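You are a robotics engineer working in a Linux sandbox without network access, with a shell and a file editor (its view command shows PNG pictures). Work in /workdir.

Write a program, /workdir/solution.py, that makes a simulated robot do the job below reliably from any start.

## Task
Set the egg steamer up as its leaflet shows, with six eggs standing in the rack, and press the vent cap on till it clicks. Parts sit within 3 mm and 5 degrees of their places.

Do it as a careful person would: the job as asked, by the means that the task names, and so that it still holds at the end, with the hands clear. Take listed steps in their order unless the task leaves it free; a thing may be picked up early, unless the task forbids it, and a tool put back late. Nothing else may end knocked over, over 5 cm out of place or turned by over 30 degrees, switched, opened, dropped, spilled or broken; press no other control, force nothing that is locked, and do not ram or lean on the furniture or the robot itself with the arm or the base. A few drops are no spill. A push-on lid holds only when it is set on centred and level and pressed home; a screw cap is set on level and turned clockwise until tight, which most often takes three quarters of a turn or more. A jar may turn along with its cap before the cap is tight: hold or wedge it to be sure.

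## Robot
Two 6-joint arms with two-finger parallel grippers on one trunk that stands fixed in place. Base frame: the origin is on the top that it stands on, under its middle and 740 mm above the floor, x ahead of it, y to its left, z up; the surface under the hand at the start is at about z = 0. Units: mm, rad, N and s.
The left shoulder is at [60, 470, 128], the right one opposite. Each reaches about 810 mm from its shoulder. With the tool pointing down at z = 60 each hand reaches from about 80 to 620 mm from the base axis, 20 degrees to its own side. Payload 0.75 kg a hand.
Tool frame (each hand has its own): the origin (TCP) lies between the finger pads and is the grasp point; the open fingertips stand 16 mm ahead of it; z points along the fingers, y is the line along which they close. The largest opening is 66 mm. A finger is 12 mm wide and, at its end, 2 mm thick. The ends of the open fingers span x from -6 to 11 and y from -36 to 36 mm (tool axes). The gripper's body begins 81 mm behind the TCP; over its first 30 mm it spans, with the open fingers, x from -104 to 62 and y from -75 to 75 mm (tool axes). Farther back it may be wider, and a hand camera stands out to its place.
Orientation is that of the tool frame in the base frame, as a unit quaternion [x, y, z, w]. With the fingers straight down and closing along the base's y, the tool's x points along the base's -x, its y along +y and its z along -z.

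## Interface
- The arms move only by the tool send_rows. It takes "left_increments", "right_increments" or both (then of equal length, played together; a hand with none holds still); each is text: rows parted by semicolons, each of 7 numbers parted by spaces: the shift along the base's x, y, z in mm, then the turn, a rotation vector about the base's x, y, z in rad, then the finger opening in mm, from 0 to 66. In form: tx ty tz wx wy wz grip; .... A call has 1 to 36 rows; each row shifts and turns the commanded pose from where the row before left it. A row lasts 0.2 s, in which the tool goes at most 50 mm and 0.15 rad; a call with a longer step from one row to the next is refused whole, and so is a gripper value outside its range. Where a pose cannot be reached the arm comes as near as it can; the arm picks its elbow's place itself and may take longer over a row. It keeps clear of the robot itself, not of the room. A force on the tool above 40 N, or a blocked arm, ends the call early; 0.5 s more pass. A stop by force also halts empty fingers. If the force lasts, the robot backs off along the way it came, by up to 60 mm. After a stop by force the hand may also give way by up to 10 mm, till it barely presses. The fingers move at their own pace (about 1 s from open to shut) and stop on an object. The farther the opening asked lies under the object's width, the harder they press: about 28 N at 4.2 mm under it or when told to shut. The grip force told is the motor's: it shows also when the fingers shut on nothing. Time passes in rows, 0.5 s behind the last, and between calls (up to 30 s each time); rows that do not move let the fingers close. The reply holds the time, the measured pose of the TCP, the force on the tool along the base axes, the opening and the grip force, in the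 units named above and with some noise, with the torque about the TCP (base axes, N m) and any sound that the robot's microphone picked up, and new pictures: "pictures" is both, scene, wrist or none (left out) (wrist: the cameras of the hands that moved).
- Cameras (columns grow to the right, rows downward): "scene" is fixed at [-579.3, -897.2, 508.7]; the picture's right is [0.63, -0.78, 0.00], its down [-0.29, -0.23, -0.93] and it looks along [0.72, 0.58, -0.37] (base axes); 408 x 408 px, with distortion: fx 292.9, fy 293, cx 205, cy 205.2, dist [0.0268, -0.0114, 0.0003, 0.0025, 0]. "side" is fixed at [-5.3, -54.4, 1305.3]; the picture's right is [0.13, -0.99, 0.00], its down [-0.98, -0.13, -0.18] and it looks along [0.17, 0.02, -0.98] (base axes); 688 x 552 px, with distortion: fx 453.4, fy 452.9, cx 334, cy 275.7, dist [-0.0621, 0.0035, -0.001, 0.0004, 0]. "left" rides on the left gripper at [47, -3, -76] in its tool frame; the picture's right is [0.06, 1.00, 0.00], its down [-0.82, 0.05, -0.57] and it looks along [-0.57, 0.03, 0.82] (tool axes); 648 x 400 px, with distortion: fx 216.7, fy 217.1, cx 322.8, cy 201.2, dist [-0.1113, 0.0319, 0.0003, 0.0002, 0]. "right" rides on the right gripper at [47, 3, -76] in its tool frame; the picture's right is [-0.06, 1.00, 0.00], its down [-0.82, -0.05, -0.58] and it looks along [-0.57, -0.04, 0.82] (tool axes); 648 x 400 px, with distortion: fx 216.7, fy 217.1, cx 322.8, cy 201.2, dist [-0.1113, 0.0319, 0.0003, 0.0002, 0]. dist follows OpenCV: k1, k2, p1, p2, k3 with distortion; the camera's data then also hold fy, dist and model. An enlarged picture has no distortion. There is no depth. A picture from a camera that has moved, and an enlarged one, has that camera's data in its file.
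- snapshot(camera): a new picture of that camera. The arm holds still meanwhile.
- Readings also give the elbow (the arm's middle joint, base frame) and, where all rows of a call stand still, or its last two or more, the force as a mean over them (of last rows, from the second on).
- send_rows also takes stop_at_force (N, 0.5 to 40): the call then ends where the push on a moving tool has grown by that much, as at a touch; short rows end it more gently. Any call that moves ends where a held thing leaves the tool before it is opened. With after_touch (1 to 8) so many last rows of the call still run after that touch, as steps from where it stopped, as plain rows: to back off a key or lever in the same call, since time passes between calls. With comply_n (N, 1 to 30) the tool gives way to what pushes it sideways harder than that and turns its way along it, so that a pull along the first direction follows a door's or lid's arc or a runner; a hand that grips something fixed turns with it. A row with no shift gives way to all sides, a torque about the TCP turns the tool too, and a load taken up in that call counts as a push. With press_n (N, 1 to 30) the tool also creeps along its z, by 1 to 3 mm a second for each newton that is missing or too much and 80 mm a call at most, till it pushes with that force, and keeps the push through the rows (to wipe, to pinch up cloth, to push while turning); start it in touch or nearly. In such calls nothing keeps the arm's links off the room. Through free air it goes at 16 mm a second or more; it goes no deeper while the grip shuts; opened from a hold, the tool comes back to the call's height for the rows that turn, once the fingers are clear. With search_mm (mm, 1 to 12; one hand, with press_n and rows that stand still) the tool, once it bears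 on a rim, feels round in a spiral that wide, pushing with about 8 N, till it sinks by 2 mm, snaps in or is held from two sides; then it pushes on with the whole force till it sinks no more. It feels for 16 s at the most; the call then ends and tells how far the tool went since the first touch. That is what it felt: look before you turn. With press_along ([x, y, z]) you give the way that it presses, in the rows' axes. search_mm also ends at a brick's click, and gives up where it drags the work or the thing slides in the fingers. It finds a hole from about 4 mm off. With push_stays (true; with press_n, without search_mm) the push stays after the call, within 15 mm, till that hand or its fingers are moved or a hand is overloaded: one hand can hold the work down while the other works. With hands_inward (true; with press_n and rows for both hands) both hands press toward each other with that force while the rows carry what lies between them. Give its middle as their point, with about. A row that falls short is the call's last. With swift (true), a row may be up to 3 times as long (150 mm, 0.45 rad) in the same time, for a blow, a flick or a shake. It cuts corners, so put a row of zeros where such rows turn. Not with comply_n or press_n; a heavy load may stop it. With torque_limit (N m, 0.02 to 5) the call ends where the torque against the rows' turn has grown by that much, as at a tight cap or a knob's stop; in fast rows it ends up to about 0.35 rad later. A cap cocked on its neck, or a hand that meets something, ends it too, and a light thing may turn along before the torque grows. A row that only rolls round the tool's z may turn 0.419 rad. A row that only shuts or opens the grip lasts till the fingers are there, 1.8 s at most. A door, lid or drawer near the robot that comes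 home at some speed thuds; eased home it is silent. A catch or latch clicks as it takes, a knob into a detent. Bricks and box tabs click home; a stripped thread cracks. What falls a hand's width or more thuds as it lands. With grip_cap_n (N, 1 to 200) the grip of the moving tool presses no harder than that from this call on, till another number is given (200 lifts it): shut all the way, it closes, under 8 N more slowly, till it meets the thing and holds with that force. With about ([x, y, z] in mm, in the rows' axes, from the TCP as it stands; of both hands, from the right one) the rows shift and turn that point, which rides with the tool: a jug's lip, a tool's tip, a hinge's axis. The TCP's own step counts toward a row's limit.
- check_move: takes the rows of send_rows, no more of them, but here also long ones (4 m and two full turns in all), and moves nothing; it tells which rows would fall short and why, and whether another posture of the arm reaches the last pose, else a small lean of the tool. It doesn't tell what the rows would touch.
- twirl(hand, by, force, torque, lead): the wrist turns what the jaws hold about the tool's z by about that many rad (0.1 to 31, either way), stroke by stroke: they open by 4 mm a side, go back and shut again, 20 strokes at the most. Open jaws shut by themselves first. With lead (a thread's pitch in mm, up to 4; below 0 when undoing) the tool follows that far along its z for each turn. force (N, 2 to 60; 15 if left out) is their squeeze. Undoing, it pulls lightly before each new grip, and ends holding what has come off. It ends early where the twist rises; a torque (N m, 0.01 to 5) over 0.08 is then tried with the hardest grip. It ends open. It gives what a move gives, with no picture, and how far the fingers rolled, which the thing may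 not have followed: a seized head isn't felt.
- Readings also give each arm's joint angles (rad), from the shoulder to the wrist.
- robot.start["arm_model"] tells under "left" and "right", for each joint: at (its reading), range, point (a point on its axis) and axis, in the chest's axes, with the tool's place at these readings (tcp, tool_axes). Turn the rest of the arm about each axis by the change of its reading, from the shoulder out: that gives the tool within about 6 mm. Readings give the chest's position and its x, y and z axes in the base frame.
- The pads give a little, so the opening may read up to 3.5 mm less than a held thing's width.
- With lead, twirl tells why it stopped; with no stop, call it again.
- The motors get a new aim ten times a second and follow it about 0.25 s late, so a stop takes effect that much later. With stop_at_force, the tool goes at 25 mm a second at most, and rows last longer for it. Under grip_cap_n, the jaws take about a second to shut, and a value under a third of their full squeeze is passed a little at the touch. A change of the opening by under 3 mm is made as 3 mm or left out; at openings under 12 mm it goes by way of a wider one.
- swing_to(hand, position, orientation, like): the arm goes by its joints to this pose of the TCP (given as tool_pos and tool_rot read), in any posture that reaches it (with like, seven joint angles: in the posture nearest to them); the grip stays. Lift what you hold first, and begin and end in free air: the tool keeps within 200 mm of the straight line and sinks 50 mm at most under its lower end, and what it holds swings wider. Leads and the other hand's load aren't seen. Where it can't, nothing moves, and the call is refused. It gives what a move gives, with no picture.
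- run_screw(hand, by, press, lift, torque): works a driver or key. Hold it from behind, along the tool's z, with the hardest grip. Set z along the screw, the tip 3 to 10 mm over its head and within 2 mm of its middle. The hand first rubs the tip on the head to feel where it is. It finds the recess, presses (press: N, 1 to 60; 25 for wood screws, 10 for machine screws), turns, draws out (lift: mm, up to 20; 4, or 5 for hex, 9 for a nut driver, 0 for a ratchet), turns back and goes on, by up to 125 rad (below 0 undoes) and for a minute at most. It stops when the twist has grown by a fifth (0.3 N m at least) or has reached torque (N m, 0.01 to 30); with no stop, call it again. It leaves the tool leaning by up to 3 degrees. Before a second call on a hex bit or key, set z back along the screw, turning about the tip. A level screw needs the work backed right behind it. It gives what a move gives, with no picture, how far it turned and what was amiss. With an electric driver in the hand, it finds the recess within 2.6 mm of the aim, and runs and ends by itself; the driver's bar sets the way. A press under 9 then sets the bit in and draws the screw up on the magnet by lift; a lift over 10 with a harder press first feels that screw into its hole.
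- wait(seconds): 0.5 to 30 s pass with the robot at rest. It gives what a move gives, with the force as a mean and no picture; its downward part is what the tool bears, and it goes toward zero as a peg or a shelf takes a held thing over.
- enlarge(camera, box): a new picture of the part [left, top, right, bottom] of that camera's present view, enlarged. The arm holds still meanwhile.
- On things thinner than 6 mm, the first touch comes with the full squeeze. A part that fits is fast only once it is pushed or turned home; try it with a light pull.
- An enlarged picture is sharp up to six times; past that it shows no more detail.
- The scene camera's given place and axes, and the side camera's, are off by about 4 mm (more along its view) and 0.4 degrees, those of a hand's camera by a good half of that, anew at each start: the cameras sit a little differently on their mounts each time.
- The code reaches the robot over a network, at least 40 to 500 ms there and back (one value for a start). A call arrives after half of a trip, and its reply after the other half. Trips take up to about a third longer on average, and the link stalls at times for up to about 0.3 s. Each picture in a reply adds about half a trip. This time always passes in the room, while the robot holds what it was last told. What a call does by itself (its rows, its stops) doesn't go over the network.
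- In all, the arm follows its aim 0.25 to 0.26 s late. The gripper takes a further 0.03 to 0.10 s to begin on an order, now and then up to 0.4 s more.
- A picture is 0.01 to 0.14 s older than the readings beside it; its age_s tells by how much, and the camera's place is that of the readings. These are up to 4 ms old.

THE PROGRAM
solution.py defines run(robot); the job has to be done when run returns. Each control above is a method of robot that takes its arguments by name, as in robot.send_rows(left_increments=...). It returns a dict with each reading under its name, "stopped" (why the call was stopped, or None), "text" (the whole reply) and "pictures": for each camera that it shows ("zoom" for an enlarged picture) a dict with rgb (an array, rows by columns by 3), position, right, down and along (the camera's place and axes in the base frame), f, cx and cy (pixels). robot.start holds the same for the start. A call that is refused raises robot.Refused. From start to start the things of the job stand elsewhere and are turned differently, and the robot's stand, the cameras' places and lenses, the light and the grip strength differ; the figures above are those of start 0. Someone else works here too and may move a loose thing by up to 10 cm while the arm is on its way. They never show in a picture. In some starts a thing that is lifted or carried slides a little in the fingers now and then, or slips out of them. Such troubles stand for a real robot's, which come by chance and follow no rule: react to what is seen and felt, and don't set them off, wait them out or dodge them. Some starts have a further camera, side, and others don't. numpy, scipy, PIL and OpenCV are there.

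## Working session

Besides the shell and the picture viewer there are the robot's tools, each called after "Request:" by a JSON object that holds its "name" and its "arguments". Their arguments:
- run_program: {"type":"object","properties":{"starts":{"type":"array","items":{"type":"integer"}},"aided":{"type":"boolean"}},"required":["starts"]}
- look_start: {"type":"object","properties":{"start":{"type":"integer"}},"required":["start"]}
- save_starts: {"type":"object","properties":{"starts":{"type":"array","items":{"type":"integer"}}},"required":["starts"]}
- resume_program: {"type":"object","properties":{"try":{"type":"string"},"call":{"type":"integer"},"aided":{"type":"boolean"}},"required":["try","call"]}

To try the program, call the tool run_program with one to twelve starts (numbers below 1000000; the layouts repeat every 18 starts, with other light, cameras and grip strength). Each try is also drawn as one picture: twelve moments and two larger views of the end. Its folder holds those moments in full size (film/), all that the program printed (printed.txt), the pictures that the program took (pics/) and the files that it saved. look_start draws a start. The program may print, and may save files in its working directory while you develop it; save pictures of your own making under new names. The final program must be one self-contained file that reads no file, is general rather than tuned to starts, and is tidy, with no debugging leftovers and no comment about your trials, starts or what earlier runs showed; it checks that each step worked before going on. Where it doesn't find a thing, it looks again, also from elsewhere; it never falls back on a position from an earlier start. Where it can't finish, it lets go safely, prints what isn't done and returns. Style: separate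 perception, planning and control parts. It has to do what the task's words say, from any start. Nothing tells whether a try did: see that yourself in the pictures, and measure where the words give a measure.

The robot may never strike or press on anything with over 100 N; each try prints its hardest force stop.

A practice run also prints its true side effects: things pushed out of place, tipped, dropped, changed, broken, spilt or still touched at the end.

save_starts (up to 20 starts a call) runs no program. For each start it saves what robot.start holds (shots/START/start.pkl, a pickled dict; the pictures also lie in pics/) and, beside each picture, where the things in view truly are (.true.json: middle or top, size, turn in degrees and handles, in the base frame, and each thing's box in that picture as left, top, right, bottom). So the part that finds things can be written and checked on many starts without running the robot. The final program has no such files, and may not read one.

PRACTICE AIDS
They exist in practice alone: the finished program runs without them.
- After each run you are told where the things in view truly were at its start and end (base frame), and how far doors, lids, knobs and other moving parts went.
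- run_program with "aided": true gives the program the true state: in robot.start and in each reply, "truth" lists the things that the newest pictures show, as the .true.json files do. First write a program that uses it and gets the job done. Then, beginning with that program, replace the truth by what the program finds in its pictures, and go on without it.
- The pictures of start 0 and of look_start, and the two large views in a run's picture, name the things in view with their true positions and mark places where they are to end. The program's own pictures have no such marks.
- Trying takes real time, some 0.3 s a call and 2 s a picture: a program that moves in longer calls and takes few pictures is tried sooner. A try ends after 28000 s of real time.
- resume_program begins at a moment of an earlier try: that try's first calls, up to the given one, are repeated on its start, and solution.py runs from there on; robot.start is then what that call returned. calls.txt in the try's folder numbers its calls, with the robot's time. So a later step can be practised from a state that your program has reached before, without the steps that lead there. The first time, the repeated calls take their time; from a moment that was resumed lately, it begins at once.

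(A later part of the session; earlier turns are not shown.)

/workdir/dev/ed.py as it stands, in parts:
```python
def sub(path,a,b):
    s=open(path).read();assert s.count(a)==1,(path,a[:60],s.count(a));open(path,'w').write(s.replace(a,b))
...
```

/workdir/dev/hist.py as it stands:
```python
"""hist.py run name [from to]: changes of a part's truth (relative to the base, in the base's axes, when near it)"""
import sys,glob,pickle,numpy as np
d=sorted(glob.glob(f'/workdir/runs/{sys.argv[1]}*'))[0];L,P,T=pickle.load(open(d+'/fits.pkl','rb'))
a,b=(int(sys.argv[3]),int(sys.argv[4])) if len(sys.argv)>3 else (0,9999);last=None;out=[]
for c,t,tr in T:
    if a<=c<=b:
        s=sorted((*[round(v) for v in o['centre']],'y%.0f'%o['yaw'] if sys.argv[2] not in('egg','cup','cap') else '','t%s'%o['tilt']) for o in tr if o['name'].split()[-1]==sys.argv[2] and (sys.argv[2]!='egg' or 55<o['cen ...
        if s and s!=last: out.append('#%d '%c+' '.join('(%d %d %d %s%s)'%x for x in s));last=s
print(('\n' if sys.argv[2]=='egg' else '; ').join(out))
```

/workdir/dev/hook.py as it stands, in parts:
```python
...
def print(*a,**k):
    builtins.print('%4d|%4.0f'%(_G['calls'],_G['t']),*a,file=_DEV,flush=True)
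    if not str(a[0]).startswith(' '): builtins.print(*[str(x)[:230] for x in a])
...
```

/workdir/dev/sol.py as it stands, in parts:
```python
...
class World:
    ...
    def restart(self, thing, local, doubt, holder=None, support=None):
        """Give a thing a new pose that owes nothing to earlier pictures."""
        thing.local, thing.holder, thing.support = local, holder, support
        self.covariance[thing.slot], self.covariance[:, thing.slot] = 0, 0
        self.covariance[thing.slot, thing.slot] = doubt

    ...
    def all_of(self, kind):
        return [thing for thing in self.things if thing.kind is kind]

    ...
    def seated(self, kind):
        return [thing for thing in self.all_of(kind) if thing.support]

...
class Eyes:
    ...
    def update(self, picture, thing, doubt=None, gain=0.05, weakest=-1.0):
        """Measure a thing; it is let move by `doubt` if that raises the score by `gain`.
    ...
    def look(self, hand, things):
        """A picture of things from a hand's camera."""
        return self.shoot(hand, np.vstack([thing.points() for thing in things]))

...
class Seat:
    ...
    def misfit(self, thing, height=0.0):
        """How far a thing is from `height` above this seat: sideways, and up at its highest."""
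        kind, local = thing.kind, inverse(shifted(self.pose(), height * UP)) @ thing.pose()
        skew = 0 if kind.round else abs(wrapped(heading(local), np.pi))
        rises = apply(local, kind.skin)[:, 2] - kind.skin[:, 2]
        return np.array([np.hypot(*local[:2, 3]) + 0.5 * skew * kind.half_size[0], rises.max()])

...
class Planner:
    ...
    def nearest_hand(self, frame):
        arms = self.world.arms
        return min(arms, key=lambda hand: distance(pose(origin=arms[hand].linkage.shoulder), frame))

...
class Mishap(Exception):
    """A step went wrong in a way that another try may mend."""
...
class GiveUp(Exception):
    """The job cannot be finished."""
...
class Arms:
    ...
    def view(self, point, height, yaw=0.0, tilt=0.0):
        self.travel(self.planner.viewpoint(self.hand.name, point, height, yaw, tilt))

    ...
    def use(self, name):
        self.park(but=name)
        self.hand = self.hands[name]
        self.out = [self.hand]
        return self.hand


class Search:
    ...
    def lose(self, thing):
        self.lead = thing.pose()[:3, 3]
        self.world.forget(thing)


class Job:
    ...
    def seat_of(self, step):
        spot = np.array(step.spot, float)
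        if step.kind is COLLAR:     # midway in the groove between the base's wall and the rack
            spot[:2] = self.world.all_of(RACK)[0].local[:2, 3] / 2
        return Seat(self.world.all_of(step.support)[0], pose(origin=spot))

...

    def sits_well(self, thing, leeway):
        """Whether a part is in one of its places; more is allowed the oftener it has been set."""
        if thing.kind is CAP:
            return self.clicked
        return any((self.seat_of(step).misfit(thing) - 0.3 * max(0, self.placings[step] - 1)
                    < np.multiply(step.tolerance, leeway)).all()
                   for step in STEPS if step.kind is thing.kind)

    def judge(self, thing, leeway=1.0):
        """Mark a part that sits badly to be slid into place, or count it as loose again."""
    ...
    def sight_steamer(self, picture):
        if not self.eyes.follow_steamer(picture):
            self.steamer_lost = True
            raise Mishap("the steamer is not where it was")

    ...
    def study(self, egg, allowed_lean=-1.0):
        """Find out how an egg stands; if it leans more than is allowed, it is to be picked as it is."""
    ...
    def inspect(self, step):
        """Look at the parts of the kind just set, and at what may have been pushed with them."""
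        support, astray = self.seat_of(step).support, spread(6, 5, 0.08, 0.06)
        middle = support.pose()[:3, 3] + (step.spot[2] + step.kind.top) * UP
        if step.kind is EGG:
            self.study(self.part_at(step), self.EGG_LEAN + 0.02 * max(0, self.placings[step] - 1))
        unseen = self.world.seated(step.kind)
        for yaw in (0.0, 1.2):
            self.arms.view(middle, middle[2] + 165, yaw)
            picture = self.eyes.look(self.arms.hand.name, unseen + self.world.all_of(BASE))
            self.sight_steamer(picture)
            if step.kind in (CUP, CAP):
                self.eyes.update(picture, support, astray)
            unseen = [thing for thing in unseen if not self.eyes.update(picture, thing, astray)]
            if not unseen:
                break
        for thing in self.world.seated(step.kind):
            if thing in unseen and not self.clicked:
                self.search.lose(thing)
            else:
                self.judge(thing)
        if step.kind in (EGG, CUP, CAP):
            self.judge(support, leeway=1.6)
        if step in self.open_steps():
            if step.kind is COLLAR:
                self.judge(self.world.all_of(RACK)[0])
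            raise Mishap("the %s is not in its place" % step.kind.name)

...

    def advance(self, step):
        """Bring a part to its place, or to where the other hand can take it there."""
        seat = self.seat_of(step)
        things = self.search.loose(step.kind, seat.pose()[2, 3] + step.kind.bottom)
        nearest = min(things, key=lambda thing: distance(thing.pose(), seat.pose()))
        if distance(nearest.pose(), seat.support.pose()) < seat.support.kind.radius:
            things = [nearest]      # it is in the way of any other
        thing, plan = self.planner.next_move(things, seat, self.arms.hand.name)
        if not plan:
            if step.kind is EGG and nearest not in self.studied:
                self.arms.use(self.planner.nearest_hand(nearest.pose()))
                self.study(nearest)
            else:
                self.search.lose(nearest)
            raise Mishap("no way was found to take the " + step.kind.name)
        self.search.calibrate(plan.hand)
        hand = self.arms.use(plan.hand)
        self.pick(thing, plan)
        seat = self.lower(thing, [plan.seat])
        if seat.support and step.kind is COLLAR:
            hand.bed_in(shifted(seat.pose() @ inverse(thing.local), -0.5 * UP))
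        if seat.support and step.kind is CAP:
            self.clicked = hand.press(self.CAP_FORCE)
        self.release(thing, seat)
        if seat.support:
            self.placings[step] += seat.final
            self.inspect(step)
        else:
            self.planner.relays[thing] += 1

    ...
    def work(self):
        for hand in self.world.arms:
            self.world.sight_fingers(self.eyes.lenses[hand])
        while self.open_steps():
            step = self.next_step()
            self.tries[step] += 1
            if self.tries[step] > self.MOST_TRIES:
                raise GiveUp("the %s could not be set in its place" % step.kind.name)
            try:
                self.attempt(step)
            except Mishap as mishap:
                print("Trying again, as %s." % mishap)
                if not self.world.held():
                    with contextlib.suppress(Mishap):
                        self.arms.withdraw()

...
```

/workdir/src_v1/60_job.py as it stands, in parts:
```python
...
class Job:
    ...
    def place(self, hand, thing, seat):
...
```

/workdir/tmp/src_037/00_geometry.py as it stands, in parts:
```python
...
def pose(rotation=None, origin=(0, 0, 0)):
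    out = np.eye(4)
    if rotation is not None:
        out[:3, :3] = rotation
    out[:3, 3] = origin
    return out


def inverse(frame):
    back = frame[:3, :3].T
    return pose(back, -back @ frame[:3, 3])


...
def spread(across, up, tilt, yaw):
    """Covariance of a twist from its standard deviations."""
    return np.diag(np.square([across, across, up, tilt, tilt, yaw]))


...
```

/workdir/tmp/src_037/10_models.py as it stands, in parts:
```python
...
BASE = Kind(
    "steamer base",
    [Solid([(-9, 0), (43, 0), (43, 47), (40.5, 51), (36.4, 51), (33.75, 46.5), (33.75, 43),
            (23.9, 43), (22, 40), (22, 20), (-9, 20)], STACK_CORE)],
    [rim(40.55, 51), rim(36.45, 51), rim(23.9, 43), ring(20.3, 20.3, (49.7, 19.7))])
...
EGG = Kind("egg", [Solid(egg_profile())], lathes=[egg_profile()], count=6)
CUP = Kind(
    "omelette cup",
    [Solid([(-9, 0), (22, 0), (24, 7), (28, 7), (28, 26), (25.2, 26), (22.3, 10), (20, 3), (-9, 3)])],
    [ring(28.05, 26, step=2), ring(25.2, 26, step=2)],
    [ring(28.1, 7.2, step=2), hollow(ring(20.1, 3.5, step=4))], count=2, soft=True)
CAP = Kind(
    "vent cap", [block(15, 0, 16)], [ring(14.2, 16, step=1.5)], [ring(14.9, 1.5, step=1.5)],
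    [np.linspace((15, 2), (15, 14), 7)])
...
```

```bash
cd /workdir; grep -E "PLAN|LOW|Trying|OFF|STANCE|DROP|ADJUST|REPLY" runs/038_start1006/dev.txt | cut -c1-190 | head -40; cat dev/o_mix.py | cut -c1-200; python dev/hist.py 038_start1006 stand | head
```

```text
  18|  12  PLAN water dish [286. 198.   0.] left cost 13.8 tilt 0.24 
  43| 117  PLAN egg rack [451. 201.  -0.] left cost 2.2 tilt 0.00 
  76| 157  PLAN egg [178. 303.  26.] left cost 7.8 tilt 0.20 
  86| 176     LOW egg 0.2s len 589 stand 59 37 32 35 35 35 35 35 32 17 17 17 17 17 17 17 17 37 60 65 65 65 65 68 65 65 65 68 65
 102| 220  STANCE seated [ 237. -101.   59.]  | err [ 6.3  1.9 -0.3] lean 1 true tilt 0 yawerr 0.0
 106| 224  PLAN egg [ 72. 282.  26.] left cost 13.6 tilt 0.40 
 116| 243     LOW egg 0.1s len 499 stand 48 48 48 48 48 48 57 57 65 70 70 70 65 65 65 65 65 65 71 71 65 65 65 71 71
 130| 281  STANCE seated [ 295. -106.   60.]  | err [ 6.5  1.7 -0.4] lean 1 true tilt 1 yawerr 0.0
 132| 286  PLAN egg [348. 342.  31.] left cost 6.1 tilt 0.00 
 141| 301     LOW egg 0.1s len 412 stand 35 35 35 31 17 17 17 17 17 17 17 17 31 57 65 65 65 65 69 73 81 60
 154| 336  STANCE seated [242. -42.  60.]  | err [ 6.3  1.7 -0.6] lean 1 true tilt 1 yawerr 0.0
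 156| 341  PLAN egg [347. 400.  31.] left cost 8.5 tilt 0.20 
 167| 363     LOW egg 0.2s len 460 stand 35 35 35 35 35 35 30 19 19 19 19 19 19 19 19 34 56 65 65 65 65 65 76 60
 181| 401  STANCE seated [300. -47.  60.]  | err [ 5.8  0.9 -0.6] lean 0 true tilt 0 yawerr 0.0
 183| 406  PLAN egg [406. 400.  31.] left cost 3.4 tilt 0.00 
 192| 423     LOW egg 0.1s len 421 stand 50 35 35 35 35 35 35 17 17 17 17 17 17 17 17 17 43 61 65 65 65 66
 193| 431    REPLY None {'heard': 'crash'} [-5.3, 10.0, -1.4] [-0.1, -0.4, -0.4]
 193| 431  DROP egg row 32 of 42 [262.  45.  90.] crash
 193| 431 Trying again, as the test let go.
 237| 518  PLAN egg [489. 368.  26.] left cost 3.4 tilt 0.00 
 247| 542     LOW egg 0.2s len 470 stand 44 17 17 17 17 17 17 17 17 17 17 17 17 17 17 44 52 85 89 89 89 73 73 69
 263| 584  STANCE seated [246.  17.  59.]  | err [ 5.6  1.1 -0.2] lean 3 true tilt 3 yawerr 0.0
 265| 589  PLAN egg [444. 632.  15.] left cost 6.0 tilt 0.00 
 271| 611  STANCE loose None None
 271| 611 Trying again, as the egg was not plainly standing where it was seen.
 277| 618  PLAN egg [445. 625.  22.] left cost 5.5 tilt 0.00 
 283| 643  STANCE loose None None
 283| 643 Trying again, as the egg was not plainly standing where it was seen.
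 389| 870  PLAN egg [440. 696.  26.] left cost 6.7 tilt 0.00 
 395| 896  STANCE loose None None
 395| 896 Trying again, as the egg was not plainly standing where it was seen.
 402| 903  PLAN egg [444. 685.  22.] left cost 5.9 tilt 0.00 
 408| 930  STANCE loose None None
 408| 930 Trying again, as the egg was not plainly standing where it was seen.
_OPTS={(424, -236, 1162): {'noside': True}, (351, 60, 1574): {'noside': True}, (45, -371, 1116): {'noside': True}, (-136, 12, 1511): {'drop': ['egg'], 'most': 2, 'seed': 1, 'below': 20, 'late': 3, 'sk
#20 (339 370 11 y0t0); #141 (338 370 11 y0t0); #167 (336 371 11 y0t0); #192 (334 371 11 y0t0)
```

```bash
cd /workdir; cat src/50_control.py; grep -l crash runs/*/dev.txt; grep -h "heard" runs/0[23]*/dev.txt | sed -E "s/.*'heard': ('[^']*').*/\1/" | sort | uniq -c
```

```text
# =============================================================================
# Control
# =============================================================================

class Mishap(Exception):
    """A step went wrong in a way that another try may mend."""


def joint_path(corners, steps):
    """Postures from each of some postures to the next, in so many steps."""
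    return np.vstack([np.linspace(a, b, steps, endpoint=False)
                      for a, b in zip(corners, corners[1:])] + corners[-1:])


class Hand:
    """Moves one arm, making up for the sag and the friction of its joints.

    A joint stays put until its command has crossed a dead band, so each aim lies half
    that band beyond the goal. `command` is the pose that the robot is thought to hold.
    """

    SAG = (0.015, 0.0083, 0.005)            # of the pitch joints, per unit of their load
    SAG_AT_REST = (0.011, 0.008, 0.0)       # less, as friction holds a sinking joint up
    STILL_ROWS = 3                          # rows in which the joints catch up
    RUN_UP = 9.0                            # height from which a pose is approached anew
    ROW = "%.1f %.1f %.1f %.3f %.3f %.3f %.1f"

    def __init__(self, robot, world, name):
        self.robot, self.world, self.name = robot, world, name
        self.arm = world.arms[name]
        self.linkage = self.arm.linkage
        self.command = self._command_at_rest()
        self.opening, self.push = 66.0, 0.0
        self.clicked = self.lost_load = False

    def _command_at_rest(self):
        return self.linkage.tool(self.arm.q - self.arm.loads(self.arm.q) @ self.SAG_AT_REST)

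    def _read(self, reply):
        reading = pose(Rotation.from_quat(reply[self.name + "_tool_rot"]).as_matrix(),
                       reply[self.name + "_tool_pos"])
        self.world.arm_moved(self.name, self.linkage.solve(reading))
        self.arm.opening = reply[self.name + "_width"]
        self.push = reply[self.name + "_contact_force"][2]
        self.clicked |= any(sound in str(reply.get("heard")) for sound in ("snap", "click"))
        self.lost_load |= "left the tool" in str(reply["stopped"])

    def _row(self, command):
        """The row that leads on to a command, in the whole steps that the robot takes."""
        step = twist_between(self.command, command)
        step = np.r_[step[:3].round(1), step[3:].round(3)]
        self.command = nudged(self.command, step)
        return self.ROW % (*step, self.opening)

    def _send(self, commands, **options):
        """Play one row for each commanded pose; a call that ends early is a mishap."""
        for first in range(0, len(commands), 36):
            before = self.command
            options[self.name + "_increments"] = ";".join(map(self._row, commands[first:first + 36]))
            try:
                reply = self.robot.send_rows(**options)
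            except self.robot.Refused as refusal:
                self.command = before
                raise Mishap("a move of the %s hand was refused: %s" % (self.name, refusal))
            self._read(reply)
            if reply["stopped"] or "out of reach" in reply["text"] or "short by" in reply["text"]:
                self.command = self._command_at_rest()
                raise Mishap("the %s hand was %s" % (self.name, reply["stopped"] or "out of reach"))

    def _aim(self, q, sense):
        """The joint commands that bring the joints to `q` if they turn in the given senses."""
        loads = self.arm.loads(q)
        band = 1e-3 * np.array([2.4, 2.3 + 9.2 * abs(loads[1, 0]), 6.3, 2.0, 2.6, 2.6])
        return q - loads @ self.SAG + sense * band

    def _paced(self, aims, pace):
        """Poses along a path of joint commands, easing in and out; pace in mm a row."""
        path = joint_path([self.linkage.solve(self.command)] + aims, 12)
        poses = [self.linkage.tool(q) for q in path]
        steps = np.array([twist_between(a, b) for a, b in zip(poses, poses[1:])])
        sizes = np.maximum(np.linalg.norm(steps[:, :3], axis=1) / pace,
                           np.linalg.norm(steps[:, 3:], axis=1) / min(0.13, pace / 200))
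        along = np.r_[0, np.cumsum(sizes + 1e-9)]
        speeds = np.r_[0.4, np.ones(int(np.ceil(max(0, along[-1] - 1.1)))), 0.55, 0.15,
                       np.zeros(self.STILL_ROWS)]
        marks = np.cumsum(speeds) / speeds.sum() * along[-1]
        return [self.linkage.tool(q)
                for q in np.transpose([np.interp(marks, along, joint) for joint in path.T])]

    def may_follow(self, tools, opening):
        """Whether the robot would go through true tool poses without shying from its own body."""
        corners = [self.linkage.solve(self.command)] + [self._aim(self.arm.solve(tool), 0) for tool in tools]
        poses = [self.linkage.tool(q) for q in joint_path(corners, 36 // len(tools))]
        rows = ";".join(self.ROW % (*twist_between(a, b), opening) for a, b in zip(poses, poses[1:]))
        try:
            return "body" not in self.robot.check_move(**{self.name + "_increments": rows})["text"]
        except self.robot.Refused:
            return True

    def follow(self, tools, pace):
        """Go through true tool poses, and learn from where the arm comes to rest."""
        last, aims = self.arm.q, []
        for q in map(self.arm.solve, tools):
            moving = np.abs(q - last) > 0.001
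            aims.append(self._aim(q, np.sign(q - last) * moving))
            last = np.where(moving, q, last)
        self._send(self._paced(aims, pace))
        miss, most = twist_between(self.arm.tool(q), self.arm.tool()), np.repeat([2.5, 0.012], 3)
        self.command = nudged(self.command, 0.4 * np.clip(miss, -most, most))
        if np.abs(miss / most).max() > 8:
            raise Mishap("the %s hand did not get where it was sent" % self.name)

    def straight(self, goal, pace=15.0):
        """Go to a true tool pose along a straight line."""
        start = self.arm.tool()
        way = twist_between(start, goal)
        shares = np.linspace(0, 1, 2 + int(np.linalg.norm(way[:3]) / 20))[1:]
        self.follow([nudged(start, share * way) for share in shares], pace)

    def settle(self, goal, across, up, tries, pace=15.0, point=(0, 0, 0)):
        """Come down to a pose, anew if need be, till `point` (tool frame) is close to its place."""
        self.straight(goal, pace)
        for _ in range(tries - 1):
            miss = apply(self.arm.tool(), point) - apply(goal, point)
            if np.hypot(*miss[:2]) < across and abs(miss[2]) < up:
                break
            if miss[2] > 7 and self.push > 9:
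                self.straight(shifted(goal, 25 * UP), pace)
                raise Mishap("the %s hand came down on something" % self.name)
            self.follow([shifted(goal, self.RUN_UP * UP), goal], pace)

    def drag(self, goal):
        """Slide what is held to a pose close by, pulling harder as long as it lags."""
        for _ in range(5):
            self.straight(goal, 3)
            if distance(self.arm.tool(), goal) < 0.4:
                break

    def bed_in(self, goal):
        """Sink slowly to a pose and move once round it, so that what is held finds its groove."""
        self.straight(goal, 4)
        angles = np.arange(7) * np.pi / 3
        self.follow([shifted(goal, turn_z(angle) @ (1.5, 0, 0)) for angle in angles] + [goal], 2.5)

    def set_fingers(self, opening, force=200):
        self.opening, self.lost_load = opening, False
        self._send([self.command], grip_cap_n=force)

    def holds(self, kind):
        return not self.lost_load and GRIPS[kind].fits(self.arm.opening)

    def press(self, force):
        """Push down ever harder, up to a force, and ease off. Returns whether something clicked."""
        start, height = self.command, self.arm.tool()[2, 3]
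        self.clicked = False
        for depth in np.arange(4, 70, 4):
            self._send([shifted(start, (lag - depth) * UP) for lag in (2, 0, 0, 0, 0)])
            if self.clicked or self.push > force:
                break
        sunk = height - self.arm.tool()[2, 3]
        self._send([shifted(start, -way * UP) for way in np.linspace(depth, sunk, 6)]
                   + [shifted(start, -sunk * UP)] * self.STILL_ROWS)
        return self.clicked


runs/016_start3/dev.txt
runs/016_start7/dev.txt
runs/025_start10/dev.txt
runs/032_start11/dev.txt
runs/033_start12/dev.txt
runs/036_start11/dev.txt
runs/038_start1006/dev.txt
      1   39|  93 heard None None
      1   53| 125 heard crash None
      1   67| 154 heard crash None
      1   81| 184 heard crash None
      1   96| 219 heard crash None
      1  110| 253 heard crash, thud None
      1  556|1132    REPLY ['heard'] t: 1131.8 / left_tool_pos: [47.5, 786.8, 230.0] / left_contact_force: [0.1, 0.2, 0.4] / left_mean force: [-0.02, -0.07, 0.04] / left_width: 65.8 / left_grasp_force: 0.0 / right_tool_pos: [238.2, 7.5, 176.0] / right_contact_force: [1.5, 6.9, 15.4] / right_mean force: [2.67, 9.97, 11.59] / right_width: 28.7 / right_grasp_force: 29.2 / right joints allow a turn about the tool's z of: [4.887, -1.047] / heard: snap
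      9 'crash'
      1 'crash, thud'
     30 'snap'
```

```bash
cd /workdir; for r in 202 30008 404 303; do echo == $r; grep -E "PLAN|Trying|OFF|DROP|ADJUST|REPLY" runs/038_start$r/dev.txt | cut -c1-150 | head -34; done
```

```text
== 202
  64| 155  PLAN water dish [ 88. 216.  -0.] right cost 11.9 tilt 0.24 
  94| 234  PLAN egg rack [432. 238.   1.] left cost 5.0 tilt 0.00 
 106| 272 Trying again, as the egg rack is not where it was seen.
 113| 281  PLAN egg rack [379. 230.  -0.] left cost 2.0 tilt 0.00 
 134| 340  PLAN egg [294. 286.  26.] left cost 3.3 tilt 0.00 
 163| 414  PLAN egg [276. 387.  34.] left cost 6.1 tilt 0.00 
 192| 487  PLAN egg [337. 445.  33.] left cost 5.8 tilt 0.00 
 225| 583  ADJUST egg rack [-0.1  1.8 43.4]
 240| 612  PLAN egg [496. 404.  27.] left cost 4.1 tilt 0.00 
 270| 690  PLAN egg [ 85. 345.  27.] left cost 12.7 tilt 0.20 
 298| 771  PLAN egg [401. 387.  27.] left cost 36.9 tilt 0.86 
 304| 799 Trying again, as the egg was not plainly standing where it was seen.
 305| 803  PLAN egg [390. 387.  33.] left cost 5.5 tilt 0.00 
 329| 866  PLAN clear collar [ 202. -274.    1.] right cost 5.2 tilt 0.00 
 358| 943  PLAN upper tier [ 449. -261.   -0.] right cost 1.9 tilt 0.00 
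 380| 998  PLAN omelette cup [ 287. -516.    1.] right cost 3.1 tilt 0.00 
 403|1057  PLAN omelette cup [ 576. -476.    0.] right cost 8.9 tilt 0.15 
 423|1107  PLAN lid [459.   2.  -1.] right cost 8.9 tilt 0.30 
 445|1163  PLAN vent cap [ 412. -420.   -0.] right cost 5.2 tilt 0.15 
 470|1224    REPLY None {'heard': 'snap'} [0.8, -0.2, -0.6] [3.0, 7.4, 11.6]
== 30008
  44| 116  PLAN water dish [213.   7.  -1.] right cost 11.4 tilt 0.24 
  72| 170  PLAN egg rack [449.  18.   1.] right cost 9.6 tilt 0.30 
  92| 206 Trying again, as the egg rack is not in its place.
  93| 210  ADJUST egg rack [-0.9  0.1 43.2]
 107| 234  PLAN clear collar [ 258. -452.   -0.] right cost 2.6 tilt 0.00 
 131| 286  PLAN upper tier [ 454. -449.   -0.] right cost 1.9 tilt 0.00 
 164| 328  PLAN omelette cup [ 145. -647.    0.] right cost 4.9 tilt 0.00 
 191| 382  PLAN omelette cup [ 295. -665.    0.] right cost 3.1 tilt 0.00 
 196| 392 Trying again, as the omelette cup is not where it was seen.
 200| 398  PLAN omelette cup [ 250. -633.    0.] right cost 3.2 tilt 0.00 
 223| 441  PLAN lid [ 451. -217.   -0.] right cost 2.0 tilt 0.00 
 242| 474  PLAN vent cap [ 442. -688.   -0.] right cost 2.4 tilt 0.00 
 264| 517    REPLY None {'heard': 'snap'} [-0.9, -0.3, -0.9] [0.1, 0.5, 16.3]
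== 404
  17|  13  PLAN water dish [209. 144.   0.] right cost 12.5 tilt 0.24 
  31|  96    REPLY stopped in row 9 (right hand): the held thing left the tool; the commanded pose is now the measured one {'stopped in row 9 (right h
  31|  96 Trying again, as the right hand was stopped in row 9 (right hand): the held thing left the tool; the commanded pose is now the measured one.
  42| 109  PLAN water dish [208. 143.   0.] right cost 13.1 tilt 0.24 
  73| 169  PLAN egg rack [415. 196.  -0.] left cost 5.0 tilt 0.00 
 103| 241  PLAN egg [194. 297.  26.] left cost 3.3 tilt 0.00 
 113| 264  DROP egg row 22 of 31 [200. -41. 100.] None
 113| 264 Trying again, as the test let go.
 132| 286  PLAN egg [196.   3.  60.] left cost 4.7 tilt 0.00 
 138| 321 Trying again, as the egg was not plainly standing where it was seen.
 143| 325  PLAN egg [197.   2.  60.] left cost 9.0 tilt 0.16 
 167| 380  ADJUST egg rack [ 1.8 -1.8 43.1]
 187| 418  PLAN egg [403. 365.  30.] left cost 6.9 tilt 0.00 
 215| 481  PLAN egg [516. 340.  25.] left cost 5.0 tilt 0.00 
 225| 507  DROP egg row 30 of 40 [274. -40. 114.] None
 225| 507 Trying again, as the test let go.
 233| 517  PLAN egg [318.  -4.  62.] left cost 16.2 tilt 0.41 
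 239| 543 Trying again, as the egg was not plainly standing where it was seen.
 240| 547  PLAN egg [316.  -3.  60.] left cost 7.2 tilt 0.02 
 267| 602  PLAN egg [345. 425.  29.] left cost 7.3 tilt 0.00 
 293| 664  PLAN egg [404. 424.  29.] left cost 7.8 tilt 0.20 
 323| 729  PLAN egg [ 87. 336.  27.] left cost 9.1 tilt 0.20 
== 303
  70| 126  PLAN water dish [272. 117.  -1.] right cost 13.0 tilt 0.24 
 102| 185  PLAN egg rack [455. 140.   1.] left cost 11.9 tilt 0.30 
 119| 224    REPLY stopped in row 5 (left hand): the held thing left the tool; the commanded pose is now the measured one {'stopped in row 5 (left han
 119| 224 Trying again, as the left hand was stopped in row 5 (left hand): the held thing left the tool; the commanded pose is now the measured one.
 133| 235  PLAN egg rack [448. 142.  -0.] left cost 8.8 tilt 0.30 
 164| 271  PLAN egg [ 96. 123.  25.] right cost 10.9 tilt 0.20 
 204| 339  PLAN egg [152. 297.  27.] left cost 17.9 tilt 0.00 RELAY [250.   50.   25.5]
 222| 385  PLAN egg [250.  50.  26.] right cost 6.5 tilt 0.00 
 249| 449  PLAN egg [409. 290.  34.] left cost 18.8 tilt 0.40 
 274| 514  PLAN egg [535. 315.  27.] left cost 19.3 tilt 0.00 RELAY [250.   50.   25.5]
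 293| 558  PLAN egg [250.  50.  26.] right cost 7.0 tilt 0.00 
 318| 617  PLAN egg [290. 350.  35.] left cost 8.8 tilt 0.00 
 345| 688  PLAN egg [414. 349.  30.] left cost 34.5 tilt 0.69 
 351| 710 Trying again, as the egg was not plainly standing where it was seen.
 352| 714  PLAN egg [405. 350.  35.] left cost 9.1 tilt 0.19 
 376| 767  PLAN clear collar [ 238. -372.   -0.] right cost 5.7 tilt 0.00 
 401| 826  PLAN upper tier [ 441. -347.   -0.] right cost 1.9 tilt 0.00 
 431| 870  PLAN omelette cup [ 182. -586.    0.] right cost 3.5 tilt 0.00 
 451| 909  PLAN omelette cup [ 448. -549.    0.] right cost 3.2 tilt 0.00 
 474| 956  PLAN lid [434. -97.  -0.] right cost 2.0 tilt 0.00 
 494| 992  PLAN vent cap [ 311. -529.   -0.] right cost 2.4 tilt 0.00 
 515|1032    REPLY None {'heard': 'snap'} [-0.4, 0.0, 0.1] [1.5, 1.6, 15.5]
```

```bash
cd /workdir/dev; cp -r ../src ../tmp/src_038; cat > /tmp/e1.py <<'EOF'
from ed import *
sub(J, '''    def sits_well(self, thing, leeway):''', '''    def sits_well(self, thing, leeway=1.0):''')
sub(J, '''        unseen = self.world.seated(step.kind)
        for yaw in (0.0, 1.2):
            self.arms.view(middle, middle[2] + 165, yaw)
            picture = self.eyes.look(self.arms.hand.name, unseen + self.world.all_of(BASE))
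            self.sight_steamer(picture)
            if step.kind in (CUP, CAP):
                self.eyes.update(picture, support, astray)
            unseen = [thing for thing in unseen if not self.eyes.update(picture, thing, astray)]
            if not unseen:
                break
        for thing in self.world.seated(step.kind):
            if thing in unseen and not self.clicked:
                self.search.lose(thing)
            else:
                self.judge(thing)
''', '''        doubtful, seen = self.world.seated(step.kind), set()
        for yaw in (0.0, 1.2):
            self.arms.view(middle, middle[2] + 165, yaw)
            picture = self.eyes.look(self.arms.hand.name, doubtful + self.world.all_of(BASE))
            self.sight_steamer(picture)
            if step.kind in (CUP, CAP):
                self.eyes.update(picture, support, astray)
            seen |= {thing for thing in doubtful if self.eyes.update(picture, thing, astray)}
            doubtful = [thing for thing in doubtful if thing not in seen or not self.sits_well(thing)]
            if not doubtful:
                break
        for thing in self.world.seated(step.kind):
            if thing in seen or self.clicked:
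                self.judge(thing)
            else:
                self.search.lose(thing)
''')
sub(J, '''        if not plan:
            if step.kind is EGG and nearest not in self.studied:
                self.arms.use(self.planner.nearest_hand(nearest.pose()))
                self.study(nearest)
            else:
                self.search.lose(nearest)
            raise Mishap("no way was found to take the " + step.kind.name)
''', '''        if not plan:
            self.reconsider(step, nearest)
            return
''')
sub(J, '''    def advance(self, step):
''', '''    def reconsider(self, step, thing):
        """Look anew at a part that no grasp reaches: it may be seen wrongly, or be in its place."""
        seat = self.seat_of(step)
        self.arms.use(self.planner.nearest_hand(thing.pose()))
        if step.kind is EGG and thing not in self.studied:
            self.study(thing)
        elif (seat.misfit(thing) < np.multiply(step.tolerance, 1.5)).all():
            local = inverse(seat.support.pose()) @ thing.pose()
            self.world.restart(thing, local, spread(1.5, 1, 0.02, 0.015), support=seat.support)
            self.placings[step] += 1
            self.inspect(step)
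            return
        else:
            self.search.lose(thing)
        raise Mishap("no way was found to take the " + step.kind.name)

    def advance(self, step):
''')
sub(J, '''                print("Trying again, as %s." % mishap)
''', '''                if step.kind is EGG and self.arms.hand.heard("crash"):
                    raise GiveUp("an egg was heard to break")
                print("Trying again, as %s." % mishap)
''')
sub(C, '''        self.clicked = self.lost_load = False

''', '''        self.sounds, self.lost_load = "", False

''')
sub(C, '''        self.clicked |= any(sound in str(reply.get("heard")) for sound in ("snap", "click"))
''', '''        self.sounds += str(reply.get("heard") or "")
''')
sub(C, '''        self.clicked = False
        for depth''', '''        self.sounds = ""
        for depth''')
sub(C, '''            if self.clicked or self.push > force:''', '''            if self.heard("snap", "click") or self.push > force:''')
sub(C, '''        return self.clicked
''', '''        return self.heard("snap", "click")
''')
sub(C, '''    def press(self, force):''', '''    def heard(self, *sounds):
        return any(sound in self.sounds for sound in sounds)

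    def press(self, force):''')
EOF
python /tmp/e1.py; grep -n "clicked" hook.py; cd ..; cat src/00_geometry.py src/10_models.py
```

```text
"""Set the egg steamer up as its leaflet shows.

Order of work: water dish, egg rack, six eggs, clear collar, upper tier, two
omelette cups, lid, vent cap (pressed on until it clicks).

The file has five parts:
  models      shapes of the steamer's parts, of the hand and of the arm
  perception  finds parts in pictures and fits their edges; one Kalman filter
              holds their poses together with the errors of arms and cameras
  planning    chooses hand, grasp and path, free of collisions
  control     moves the soft arms to within a millimetre and works the fingers
  job         picks, places and checks each part, and recovers from mishaps

Lengths are in mm, angles in rad. A pose is a 4 x 4 matrix. A twist is a shift
and a rotation vector, six numbers, taken about a stated point.
"""
import contextlib
import itertools
from collections import Counter
from dataclasses import dataclass, replace

import cv2
import numpy as np
from scipy.ndimage import gaussian_filter1d
from scipy.sparse import coo_matrix
from scipy.sparse.csgraph import dijkstra
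from scipy.spatial.transform import Rotation

UP = np.array([0.0, 0.0, 1.0])
ALL_ROUND = tuple(np.arange(24) * np.pi / 12)


def pose(rotation=None, origin=(0, 0, 0)):
    out = np.eye(4)
    if rotation is not None:
        out[:3, :3] = rotation
    out[:3, 3] = origin
    return out


def inverse(frame):
    back = frame[:3, :3].T
    return pose(back, -back @ frame[:3, 3])


def apply(frame, points):
    return np.asarray(points) @ frame[:3, :3].T + frame[:3, 3]


def turn(vector):
    return cv2.Rodrigues(np.array(vector, float))[0]


def turn_y(angle):
    c, s = np.cos(angle), np.sin(angle)
    return np.array([[c, 0, s], [0, 1, 0], [-s, 0, c]])


def turn_z(angle):
    c, s = np.cos(angle), np.sin(angle)
    return np.array([[c, -s, 0], [s, c, 0], [0, 0, 1]])


def nudged(frame, twist):
    """The frame moved by a twist about its own origin, in its parent's axes."""
    return pose(turn(twist[3:]) @ frame[:3, :3], frame[:3, 3] + twist[:3])


def shifted(frame, shift):
    return pose(frame[:3, :3], frame[:3, 3] + shift)


def twist_between(start, end):
    spin = Rotation.from_matrix(end[:3, :3] @ start[:3, :3].T).as_rotvec()
    return np.r_[end[:3, 3] - start[:3, 3], spin]


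def lever(about, point):
    """Matrix that restates a twist about one point as a twist about another."""
    x, y, z = np.asarray(point, float) - about
    out = np.eye(6)
    out[:3, 3:] = [[0, z, -y], [-z, 0, x], [y, -x, 0]]
    return out


def in_parent_axes(frame):
    """Matrix that restates a twist in the frame's axes in those of its parent."""
    return np.kron(np.eye(2), frame[:3, :3])


def spread(across, up, tilt, yaw):
    """Covariance of a twist from its standard deviations."""
    return np.diag(np.square([across, across, up, tilt, tilt, yaw]))


def unit(vectors):
    return vectors / (np.linalg.norm(vectors, axis=-1, keepdims=True) + 1e-12)


def wrapped(angle, period=2 * np.pi):
    return (angle + period / 2) % period - period / 2


def heading(frame):
    return np.arctan2(frame[1, 0], frame[0, 0])


def lean(frame):
    """Angle between the frame's z axis and the vertical."""
    return np.arccos(np.clip(frame[2, 2], -1, 1))


def bearing(start, end):
    """Direction, seen from above, of the way from one point to another."""
    return np.arctan2(end[1] - start[1], end[0] - start[0])


def distance(a, b):
    """Horizontal distance between two poses."""
    return np.hypot(*(a[:2, 3] - b[:2, 3]))


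# =============================================================================
# Models
# =============================================================================

STACK_CORE = (64.0, 34.0)   # all the stacked parts are offsets of this rectangle


def ring(radius, z, core=(0, 0), at=(0, 0), step=3.0):
    """Points and tangents (n x 6) of a level outline, `radius` outside a rectangle."""
    points, normals = [], []
    for quarter, signs in enumerate(((1, 1), (-1, 1), (-1, -1), (1, -1))):
        count = max(4, int(radius * np.pi / 2 / step))
        angles = (quarter + (np.arange(count) + 0.5) / count) * np.pi / 2
        outward = np.c_[np.cos(angles), np.sin(angles)]
        corner = np.multiply(signs, core)
        points.append(corner + radius * outward)
        normals.append(outward)
        side = turn_z((quarter + 1) * np.pi / 2)[:2, :2]
        along = np.arange(step / 2, 2 * core[quarter % 2], step)
        points.append(corner + radius * side[:, 0] + along[:, None] * side[:, 1])
        normals.append(np.tile(side[:, 0], (len(along), 1)))
    points, normals = np.vstack(points) + at, np.vstack(normals)
    zeros = np.zeros(len(points))
    return np.c_[points, zeros + z, -normals[:, 1], normals[:, 0], zeros]


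def rim(radius, z):
    return ring(radius, z, STACK_CORE, step=4.0)


def hollow(edges):
    """The same outline, run the other way round: that of a wall which faces inward."""
    return edges * (1, 1, 1, -1, -1, -1)


def line(start, end, step=1.5):
    """Points and tangents (n x 6) of a straight edge."""
    start, span = np.array(start, float), np.subtract(end, start)
    count = max(2, int(np.linalg.norm(span) / step))
    points = start + (np.arange(count)[:, None] + 0.5) / count * span
    return np.c_[points, np.tile(unit(span), (count, 1))]


class Solid:
    """A profile of (offset, height) corners swept round a rectangle or an axis."""

    CELL, BORDER = 0.25, 25.0

    def __init__(self, profile, core=(0, 0), holes=(), clear=False):
        self.profile = np.array(profile, float)
        self.core, self.holes, self.clear = core, holes, clear
        self.low = self.profile.min(0) - self.BORDER
        self.high = self.profile.max(0) + self.BORDER
        cells = np.ceil((self.high - self.low) / self.CELL).astype(int) + 1
        inside = np.zeros(cells[::-1], np.uint8)
        corners = np.round((self.profile - self.low) / self.CELL).astype(np.int32)
        cv2.fillPoly(inside, [corners], 1)
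        outward, inward = (cv2.distanceTransform(mask, cv2.DIST_L2, 5)
                           for mask in (1 - inside, inside))
        self.field = (outward - inward) * self.CELL

    def clearance(self, points):
        """Signed distance of points from the surface, below zero inside."""
        x = np.abs(points[..., 0]) - self.core[0]
        y = np.abs(points[..., 1]) - self.core[1]
        offset = np.hypot(np.maximum(x, 0), np.maximum(y, 0))
        u = np.clip(offset, self.low[0], self.high[0])
        v = np.clip(points[..., 2], self.low[1], self.high[1])
        gap = self.field[((v - self.low[1]) / self.CELL + 0.5).astype(int),
                         ((u - self.low[0]) / self.CELL + 0.5).astype(int)]
        gap = gap + np.hypot(offset - u, points[..., 2] - v)
        for hole_x, hole_y, radius in self.holes:
            gap = np.maximum(gap, radius - np.hypot(points[..., 0] - hole_x,
                                                    points[..., 1] - hole_y))
        return gap


def block(radius, bottom, top, **rest):
    return Solid([(-9, bottom), (radius, bottom), (radius, top), (-9, top)], **rest)


def lathe_outline(profile, eye):
    """Silhouette (n x 6) of a turned surface as seen from `eye`."""
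    middle = (profile[1:] + profile[:-1]) / 2
    slope = unit(np.diff(profile, axis=0))
    angles = np.linspace(0, 2 * np.pi, 72, endpoint=False)
    outward = np.c_[np.cos(angles), np.sin(angles), np.zeros(len(angles))]
    points = middle[:, None, :1] * outward + middle[:, None, 1:] * UP
    normals = slope[:, None, 1:] * outward - slope[:, None, :1] * UP
    facing = ((eye - points) * normals).sum(-1)
    found = []
    for axis in (0, 1):
        following = np.roll(facing, -1, axis)
        crossing = facing * following < 0
        if axis == 0:
            crossing[-1] = False
        share = (facing[crossing] / (facing - following)[crossing])[:, None]
        point, normal = (a[crossing] + share * (np.roll(a, -1, axis) - a)[crossing]
                         for a in (points, normals))
        found.append(np.c_[point, unit(np.cross(normal, point - eye))])
    return np.vstack(found)


class Kind:
    """Shape and look of one sort of part, in its own frame with z up.

    `edges` are the top edges of walls, `feet` their lower edges, `lathes` the profiles
    of turned surfaces. A `soft` part is flattened by a grip.
    """

    def __init__(self, name, solids, edges=(), feet=(), lathes=(), count=1, soft=False):
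        self.name, self.solids, self.count, self.soft = name, solids, count, soft
        self.edges, self.feet = (np.vstack([np.zeros((0, 6)), *some]) for some in (edges, feet))
        self.lathes = [np.array(profile, float) for profile in lathes]
        self.round = solids[0].core == (0, 0)
        self.skin = np.vstack([ring(max(radius, 1), z, solid.core, step=14)[:, :3]
                               for solid in solids for radius, z in self._corners(solid)])
        self.bottom, self.top = self.skin[:, 2].min(), self.skin[:, 2].max()
        self.radius = np.hypot(*self.skin[:, :2].T).max()
        self.half_size = self.skin[:, :2].max(0)

    @staticmethod
    def _corners(solid):
        return solid.profile[::max(1, len(solid.profile) // 8)]

    def outline(self, eye):
        """All edges (n x 6) that may show from `eye`, hidden ones included."""
        facing = (np.cross(self.feet[:, 3:], UP) * unit(eye - self.feet[:, :3])).sum(1) > 0.1
        return np.vstack([self.edges, self.feet[facing]] + [lathe_outline(p, eye) for p in self.lathes])

    def clearance(self, points, opaque_only=False):
        gaps = [s.clearance(points) for s in self.solids if not (opaque_only and s.clear)]
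        return np.min(gaps, 0) if gaps else np.full(points.shape[:-1], np.inf)


def egg_profile():
    angles = np.linspace(-np.pi / 2, np.pi / 2, 37)
    return np.c_[21.5 * np.cos(angles), np.where(angles < 0, 25.5, 30.5) * np.sin(angles)]


RACK_HOLES = [(x, y) for x in (0, -59, 59) for y in (-29, 29)]
TIER_HOLES = [(-50, 0), (50, 0)]
TIER_VENTS = [(x, y) for x in (-15.8, 15.8) for y in (-45.9, 45.9)]

BASE = Kind(
    "steamer base",
    [Solid([(-9, 0), (43, 0), (43, 47), (40.5, 51), (36.4, 51), (33.75, 46.5), (33.75, 43),
            (23.9, 43), (22, 40), (22, 20), (-9, 20)], STACK_CORE)],
    [rim(40.55, 51), rim(36.45, 51), rim(23.9, 43), ring(20.3, 20.3, (49.7, 19.7))])
DISH = Kind(
    "water dish",
    [Solid([(-9, 0), (16, 0), (20.5, 19), (18.1, 19), (14.1, 2.8), (-9, 2.8)], STACK_CORE)],
    [rim(20.5, 19), rim(18.1, 19), rim(14.1, 2.8)])
RACK = Kind(
    "egg rack",
    [block(29, 0, 3, core=STACK_CORE, holes=[(x, y, 18.6) for x, y in RACK_HOLES]),
     block(2.5, 3, 34, core=(22.5, 0))],
    [rim(29, 3)] + [ring(18.55, 3, at=hole) for hole in RACK_HOLES],
    [hollow(ring(18.65, -0.2, at=hole)) for hole in RACK_HOLES])
COLLAR = Kind(
    "clear collar",
    [Solid([(30, 0), (33, 0), (33, 60), (30, 60)], STACK_CORE, clear=True),
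     Solid([(33, 54), (35.5, 54), (35.5, 60), (33, 60)], STACK_CORE)],
    [rim(35.5, 60), rim(33, 60)], [hollow(rim(33, 54)), rim(35.5, 54)])
TIER = Kind(
    "upper tier",
    [Solid([(-9, 6.7), (27, 6.7), (27, 0), (29, 0), (29, 6.7), (37.5, 6.7), (37.5, 15), (35.7, 15),
            (33.6, 12), (33.6, 9.5), (-9, 9.5)], STACK_CORE,
           holes=[(x, y, 25) for x, y in TIER_HOLES] + [(x, y, 3.8) for x, y in TIER_VENTS]),
     block(2.5, 8, 35, core=(0, 22.5))],
    [rim(37.5, 15)] + [ring(25.3, 9.5, at=hole) for hole in TIER_HOLES]
    + [ring(3.7, 9.2, at=vent) for vent in TIER_VENTS],
    [hollow(ring(25.05, 6.5, at=hole)) for hole in TIER_HOLES]
    + [hollow(ring(3.8, 6.6, at=vent)) for vent in TIER_VENTS])
LID = Kind(
    "lid",
    [Solid([(30, 0), (33, 0), (33, 24), (18, 38), (-9, 38), (-9, 35), (17, 35), (30, 23)],
           STACK_CORE, clear=True),
     Solid([(-9, 38), (17, 38), (16, 53.7), (8, 53.7), (8, 59), (6, 63), (-9, 63)])],
    [rim(33, 23.8), rim(18, 37.9), ring(15.9, 53.7, step=1.5), ring(3.85, 63, step=1.0)],
    [ring(16.85, 37.8, step=1.5)])
EGG = Kind("egg", [Solid(egg_profile())], lathes=[egg_profile()], count=6)
CUP = Kind(
    "omelette cup",
    [Solid([(-9, 0), (22, 0), (24, 7), (28, 7), (28, 26), (25.2, 26), (22.3, 10), (20, 3), (-9, 3)])],
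    [ring(28.05, 26, step=2), ring(25.2, 26, step=2)],
    [ring(28.1, 7.2, step=2), hollow(ring(20.1, 3.5, step=4))], count=2, soft=True)
CAP = Kind(
    "vent cap", [block(15, 0, 16)], [ring(14.2, 16, step=1.5)], [ring(14.9, 1.5, step=1.5)],
    [np.linspace((15, 2), (15, 14), 7)])
PARTS = (BASE, DISH, RACK, EGG, COLLAR, TIER, CUP, LID, CAP)
EGG_STAND = Kind(
    "egg stand", [block(12, 0, 22, core=(80, 48))],
    [ring(12, 22, (80, 48), step=4.0)] + [ring(18.7, 22, at=hole) for hole in RACK_HOLES])

FINGERTIP = np.array([3.0, 0.0, 16.0])      # midway between the fingertips, in the tool frame


def leaning_egg(frame, yaw, tilt):
    """The pose of an egg that leans toward `yaw`, with its middle where it is at `frame`."""
    middle = (EGG.top + EGG.bottom) / 2 * UP
    return pose(turn_z(yaw) @ turn_y(tilt), apply(frame, middle)) @ pose(origin=-middle)


def finger_corners(side, opening, back):
    """Corners of a finger's section, `back` behind its tip, in the tool frame."""
    inner, outer = 0.07 * back, min(2.15 + 0.39 * back, 27)
    return np.array([(x, side * (opening / 2 + y), FINGERTIP[2] - back)
                     for x in (8.2 + 0.214 * back, -1.7 - 0.302 * back) for y in (inner, outer)])


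def finger_edges(opening):
    """The fingertips' silhouette (n x 6) in the hand's own camera."""
    edges = []
    for side in (-1, 1):
        tip, root = (finger_corners(side, opening, back) for back in (0, 35))
        edges += [line(tip[1], root[1]), line(tip[2], root[2]), line(tip[0], tip[2], 0.5)[:-5]]
    return np.vstack(edges)


def finger_hulls(opening):
    """Corners of convex pieces that together cover both fingers."""
    hulls = []
    for side in (-1, 1):
        hulls.append(np.vstack([finger_corners(side, opening, back) for back in (0, 55)]))
        hulls.append(np.array([(x, side * (opening / 2 + y), z) for y in (3, 28)
                               for x, z in ((-20, -39), (20, -39), (28, -48), (31, -56),
                                            (24, -76), (-20, -90))]))
    return hulls


def hand_skin(opening):
    """Points on the fingers and the gripper's body, in the tool frame."""
    points = []
    for side, back in itertools.product((-1, 1), (*range(0, 60, 4), 65, 75, 85)):
        corners = finger_corners(side, opening, back)
        points += [corners, (corners[:2] + corners[2:]) / 2]
    boxes = (((-25, 0, 25), np.linspace(-75, 75, 7), (-81, -110)),      # rail
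             ((45, 62), (-10, 10), (-72, -95)),                         # hand camera
             ((-60, -82, -104), (-25, 0, 25), (-95, -140)),             # camera bracket
             ((-35, 35), (-35, 35), (-150, -200)))                      # wrist
    return np.vstack(points + [list(itertools.product(*box)) for box in boxes])


class Linkage:
    """Kinematics of one arm: waist, shoulder, elbow, forearm roll, pitch, tool roll.

    The angles are those of a z-y-y-z-y-z chain that points straight up at zero.
    """

    def __init__(self, start, hand):
        model = start["arm_model"][hand]
        moving = [0, 1, 3, 4, 5, 6]
        chest = np.round(start["chest position"])
        points = np.array(model["point"])[moving] + chest
        self.start_tool = pose(Rotation.from_matrix(np.transpose(model["tool_axes"])).as_matrix(),
                               model["tcp"] + chest)
        self.shoulder = points[1]
        chain = [points[1], points[2], points[4], self.start_tool[:3, 3]]
        self.lengths = np.linalg.norm(np.diff(chain, axis=0), axis=1)
        self.limits = np.array(model["range"])[moving]
        bias = self.solve(self.start_tool) - np.array(model["at"])[moving]
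        self.limits[[1, 2, 4]] += bias[[1, 2, 4], None]

    def frames(self, q):
        """The tool's pose, the joints' axes and a point on each."""
        rotation, point, axes, points = np.eye(3), self.shoulder, [], []
        links = (0, self.lengths[0], self.lengths[1], 0, 0, self.lengths[2])
        for angle, rolls, link in zip(q, (True, False, False, True, False, True), links):
            axes.append(rotation[:, 2 if rolls else 1])
            points.append(point)
            rotation = rotation @ (turn_z(angle) if rolls else turn_y(angle))
            point = point + link * rotation[:, 2]
        return pose(rotation, point), np.array(axes), np.array(points)

    def tool(self, q):
        return self.frames(q)[0]

    def jacobian(self, q):
        """Twist about the tool's origin for a unit turn of each joint."""
        tool, axes, points = self.frames(q)
        return np.vstack([np.cross(axes, tool[:3, 3] - points).T, axes.T])

    def solve(self, tool):
        """Joint angles for a tool pose; out of reach, the arm is stretched toward it."""
        upper, fore, hand = self.lengths
        x, y, z = tool[:3, 3] - hand * tool[:3, 2] - self.shoulder
        reach = np.hypot(x, y)
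        cosine = (reach ** 2 + z ** 2 - upper ** 2 - fore ** 2) / (2 * upper * fore)
        elbow = np.arccos(np.clip(cosine, -1, 1))
        waist = np.arctan2(y, x)
        shoulder = np.arctan2(reach, z) - np.arctan2(fore * np.sin(elbow),
                                                     upper + fore * np.cos(elbow))
        wrist = (turn_z(waist) @ turn_y(shoulder + elbow)).T @ tool[:3, :3]
        return np.array([waist, shoulder, elbow, np.arctan2(wrist[1, 2], wrist[0, 2]),
                         np.arccos(np.clip(wrist[2, 2], -1, 1)),
                         np.arctan2(wrist[2, 1], -wrist[2, 0])])

    def margin(self, q):
        """How far a posture is from the joints' limits and from singular postures."""
        return min((q - self.limits[:, 0]).min(), (self.limits[:, 1] - q).min(),
                   q[2] - 0.2, q[4] - 0.25, 1.9 - abs(q[3]))

Traceback (most recent call last):
  File "/tmp/e1.py", line 1, in <module>
    from ed import *
ModuleNotFoundError: No module named 'ed'
```

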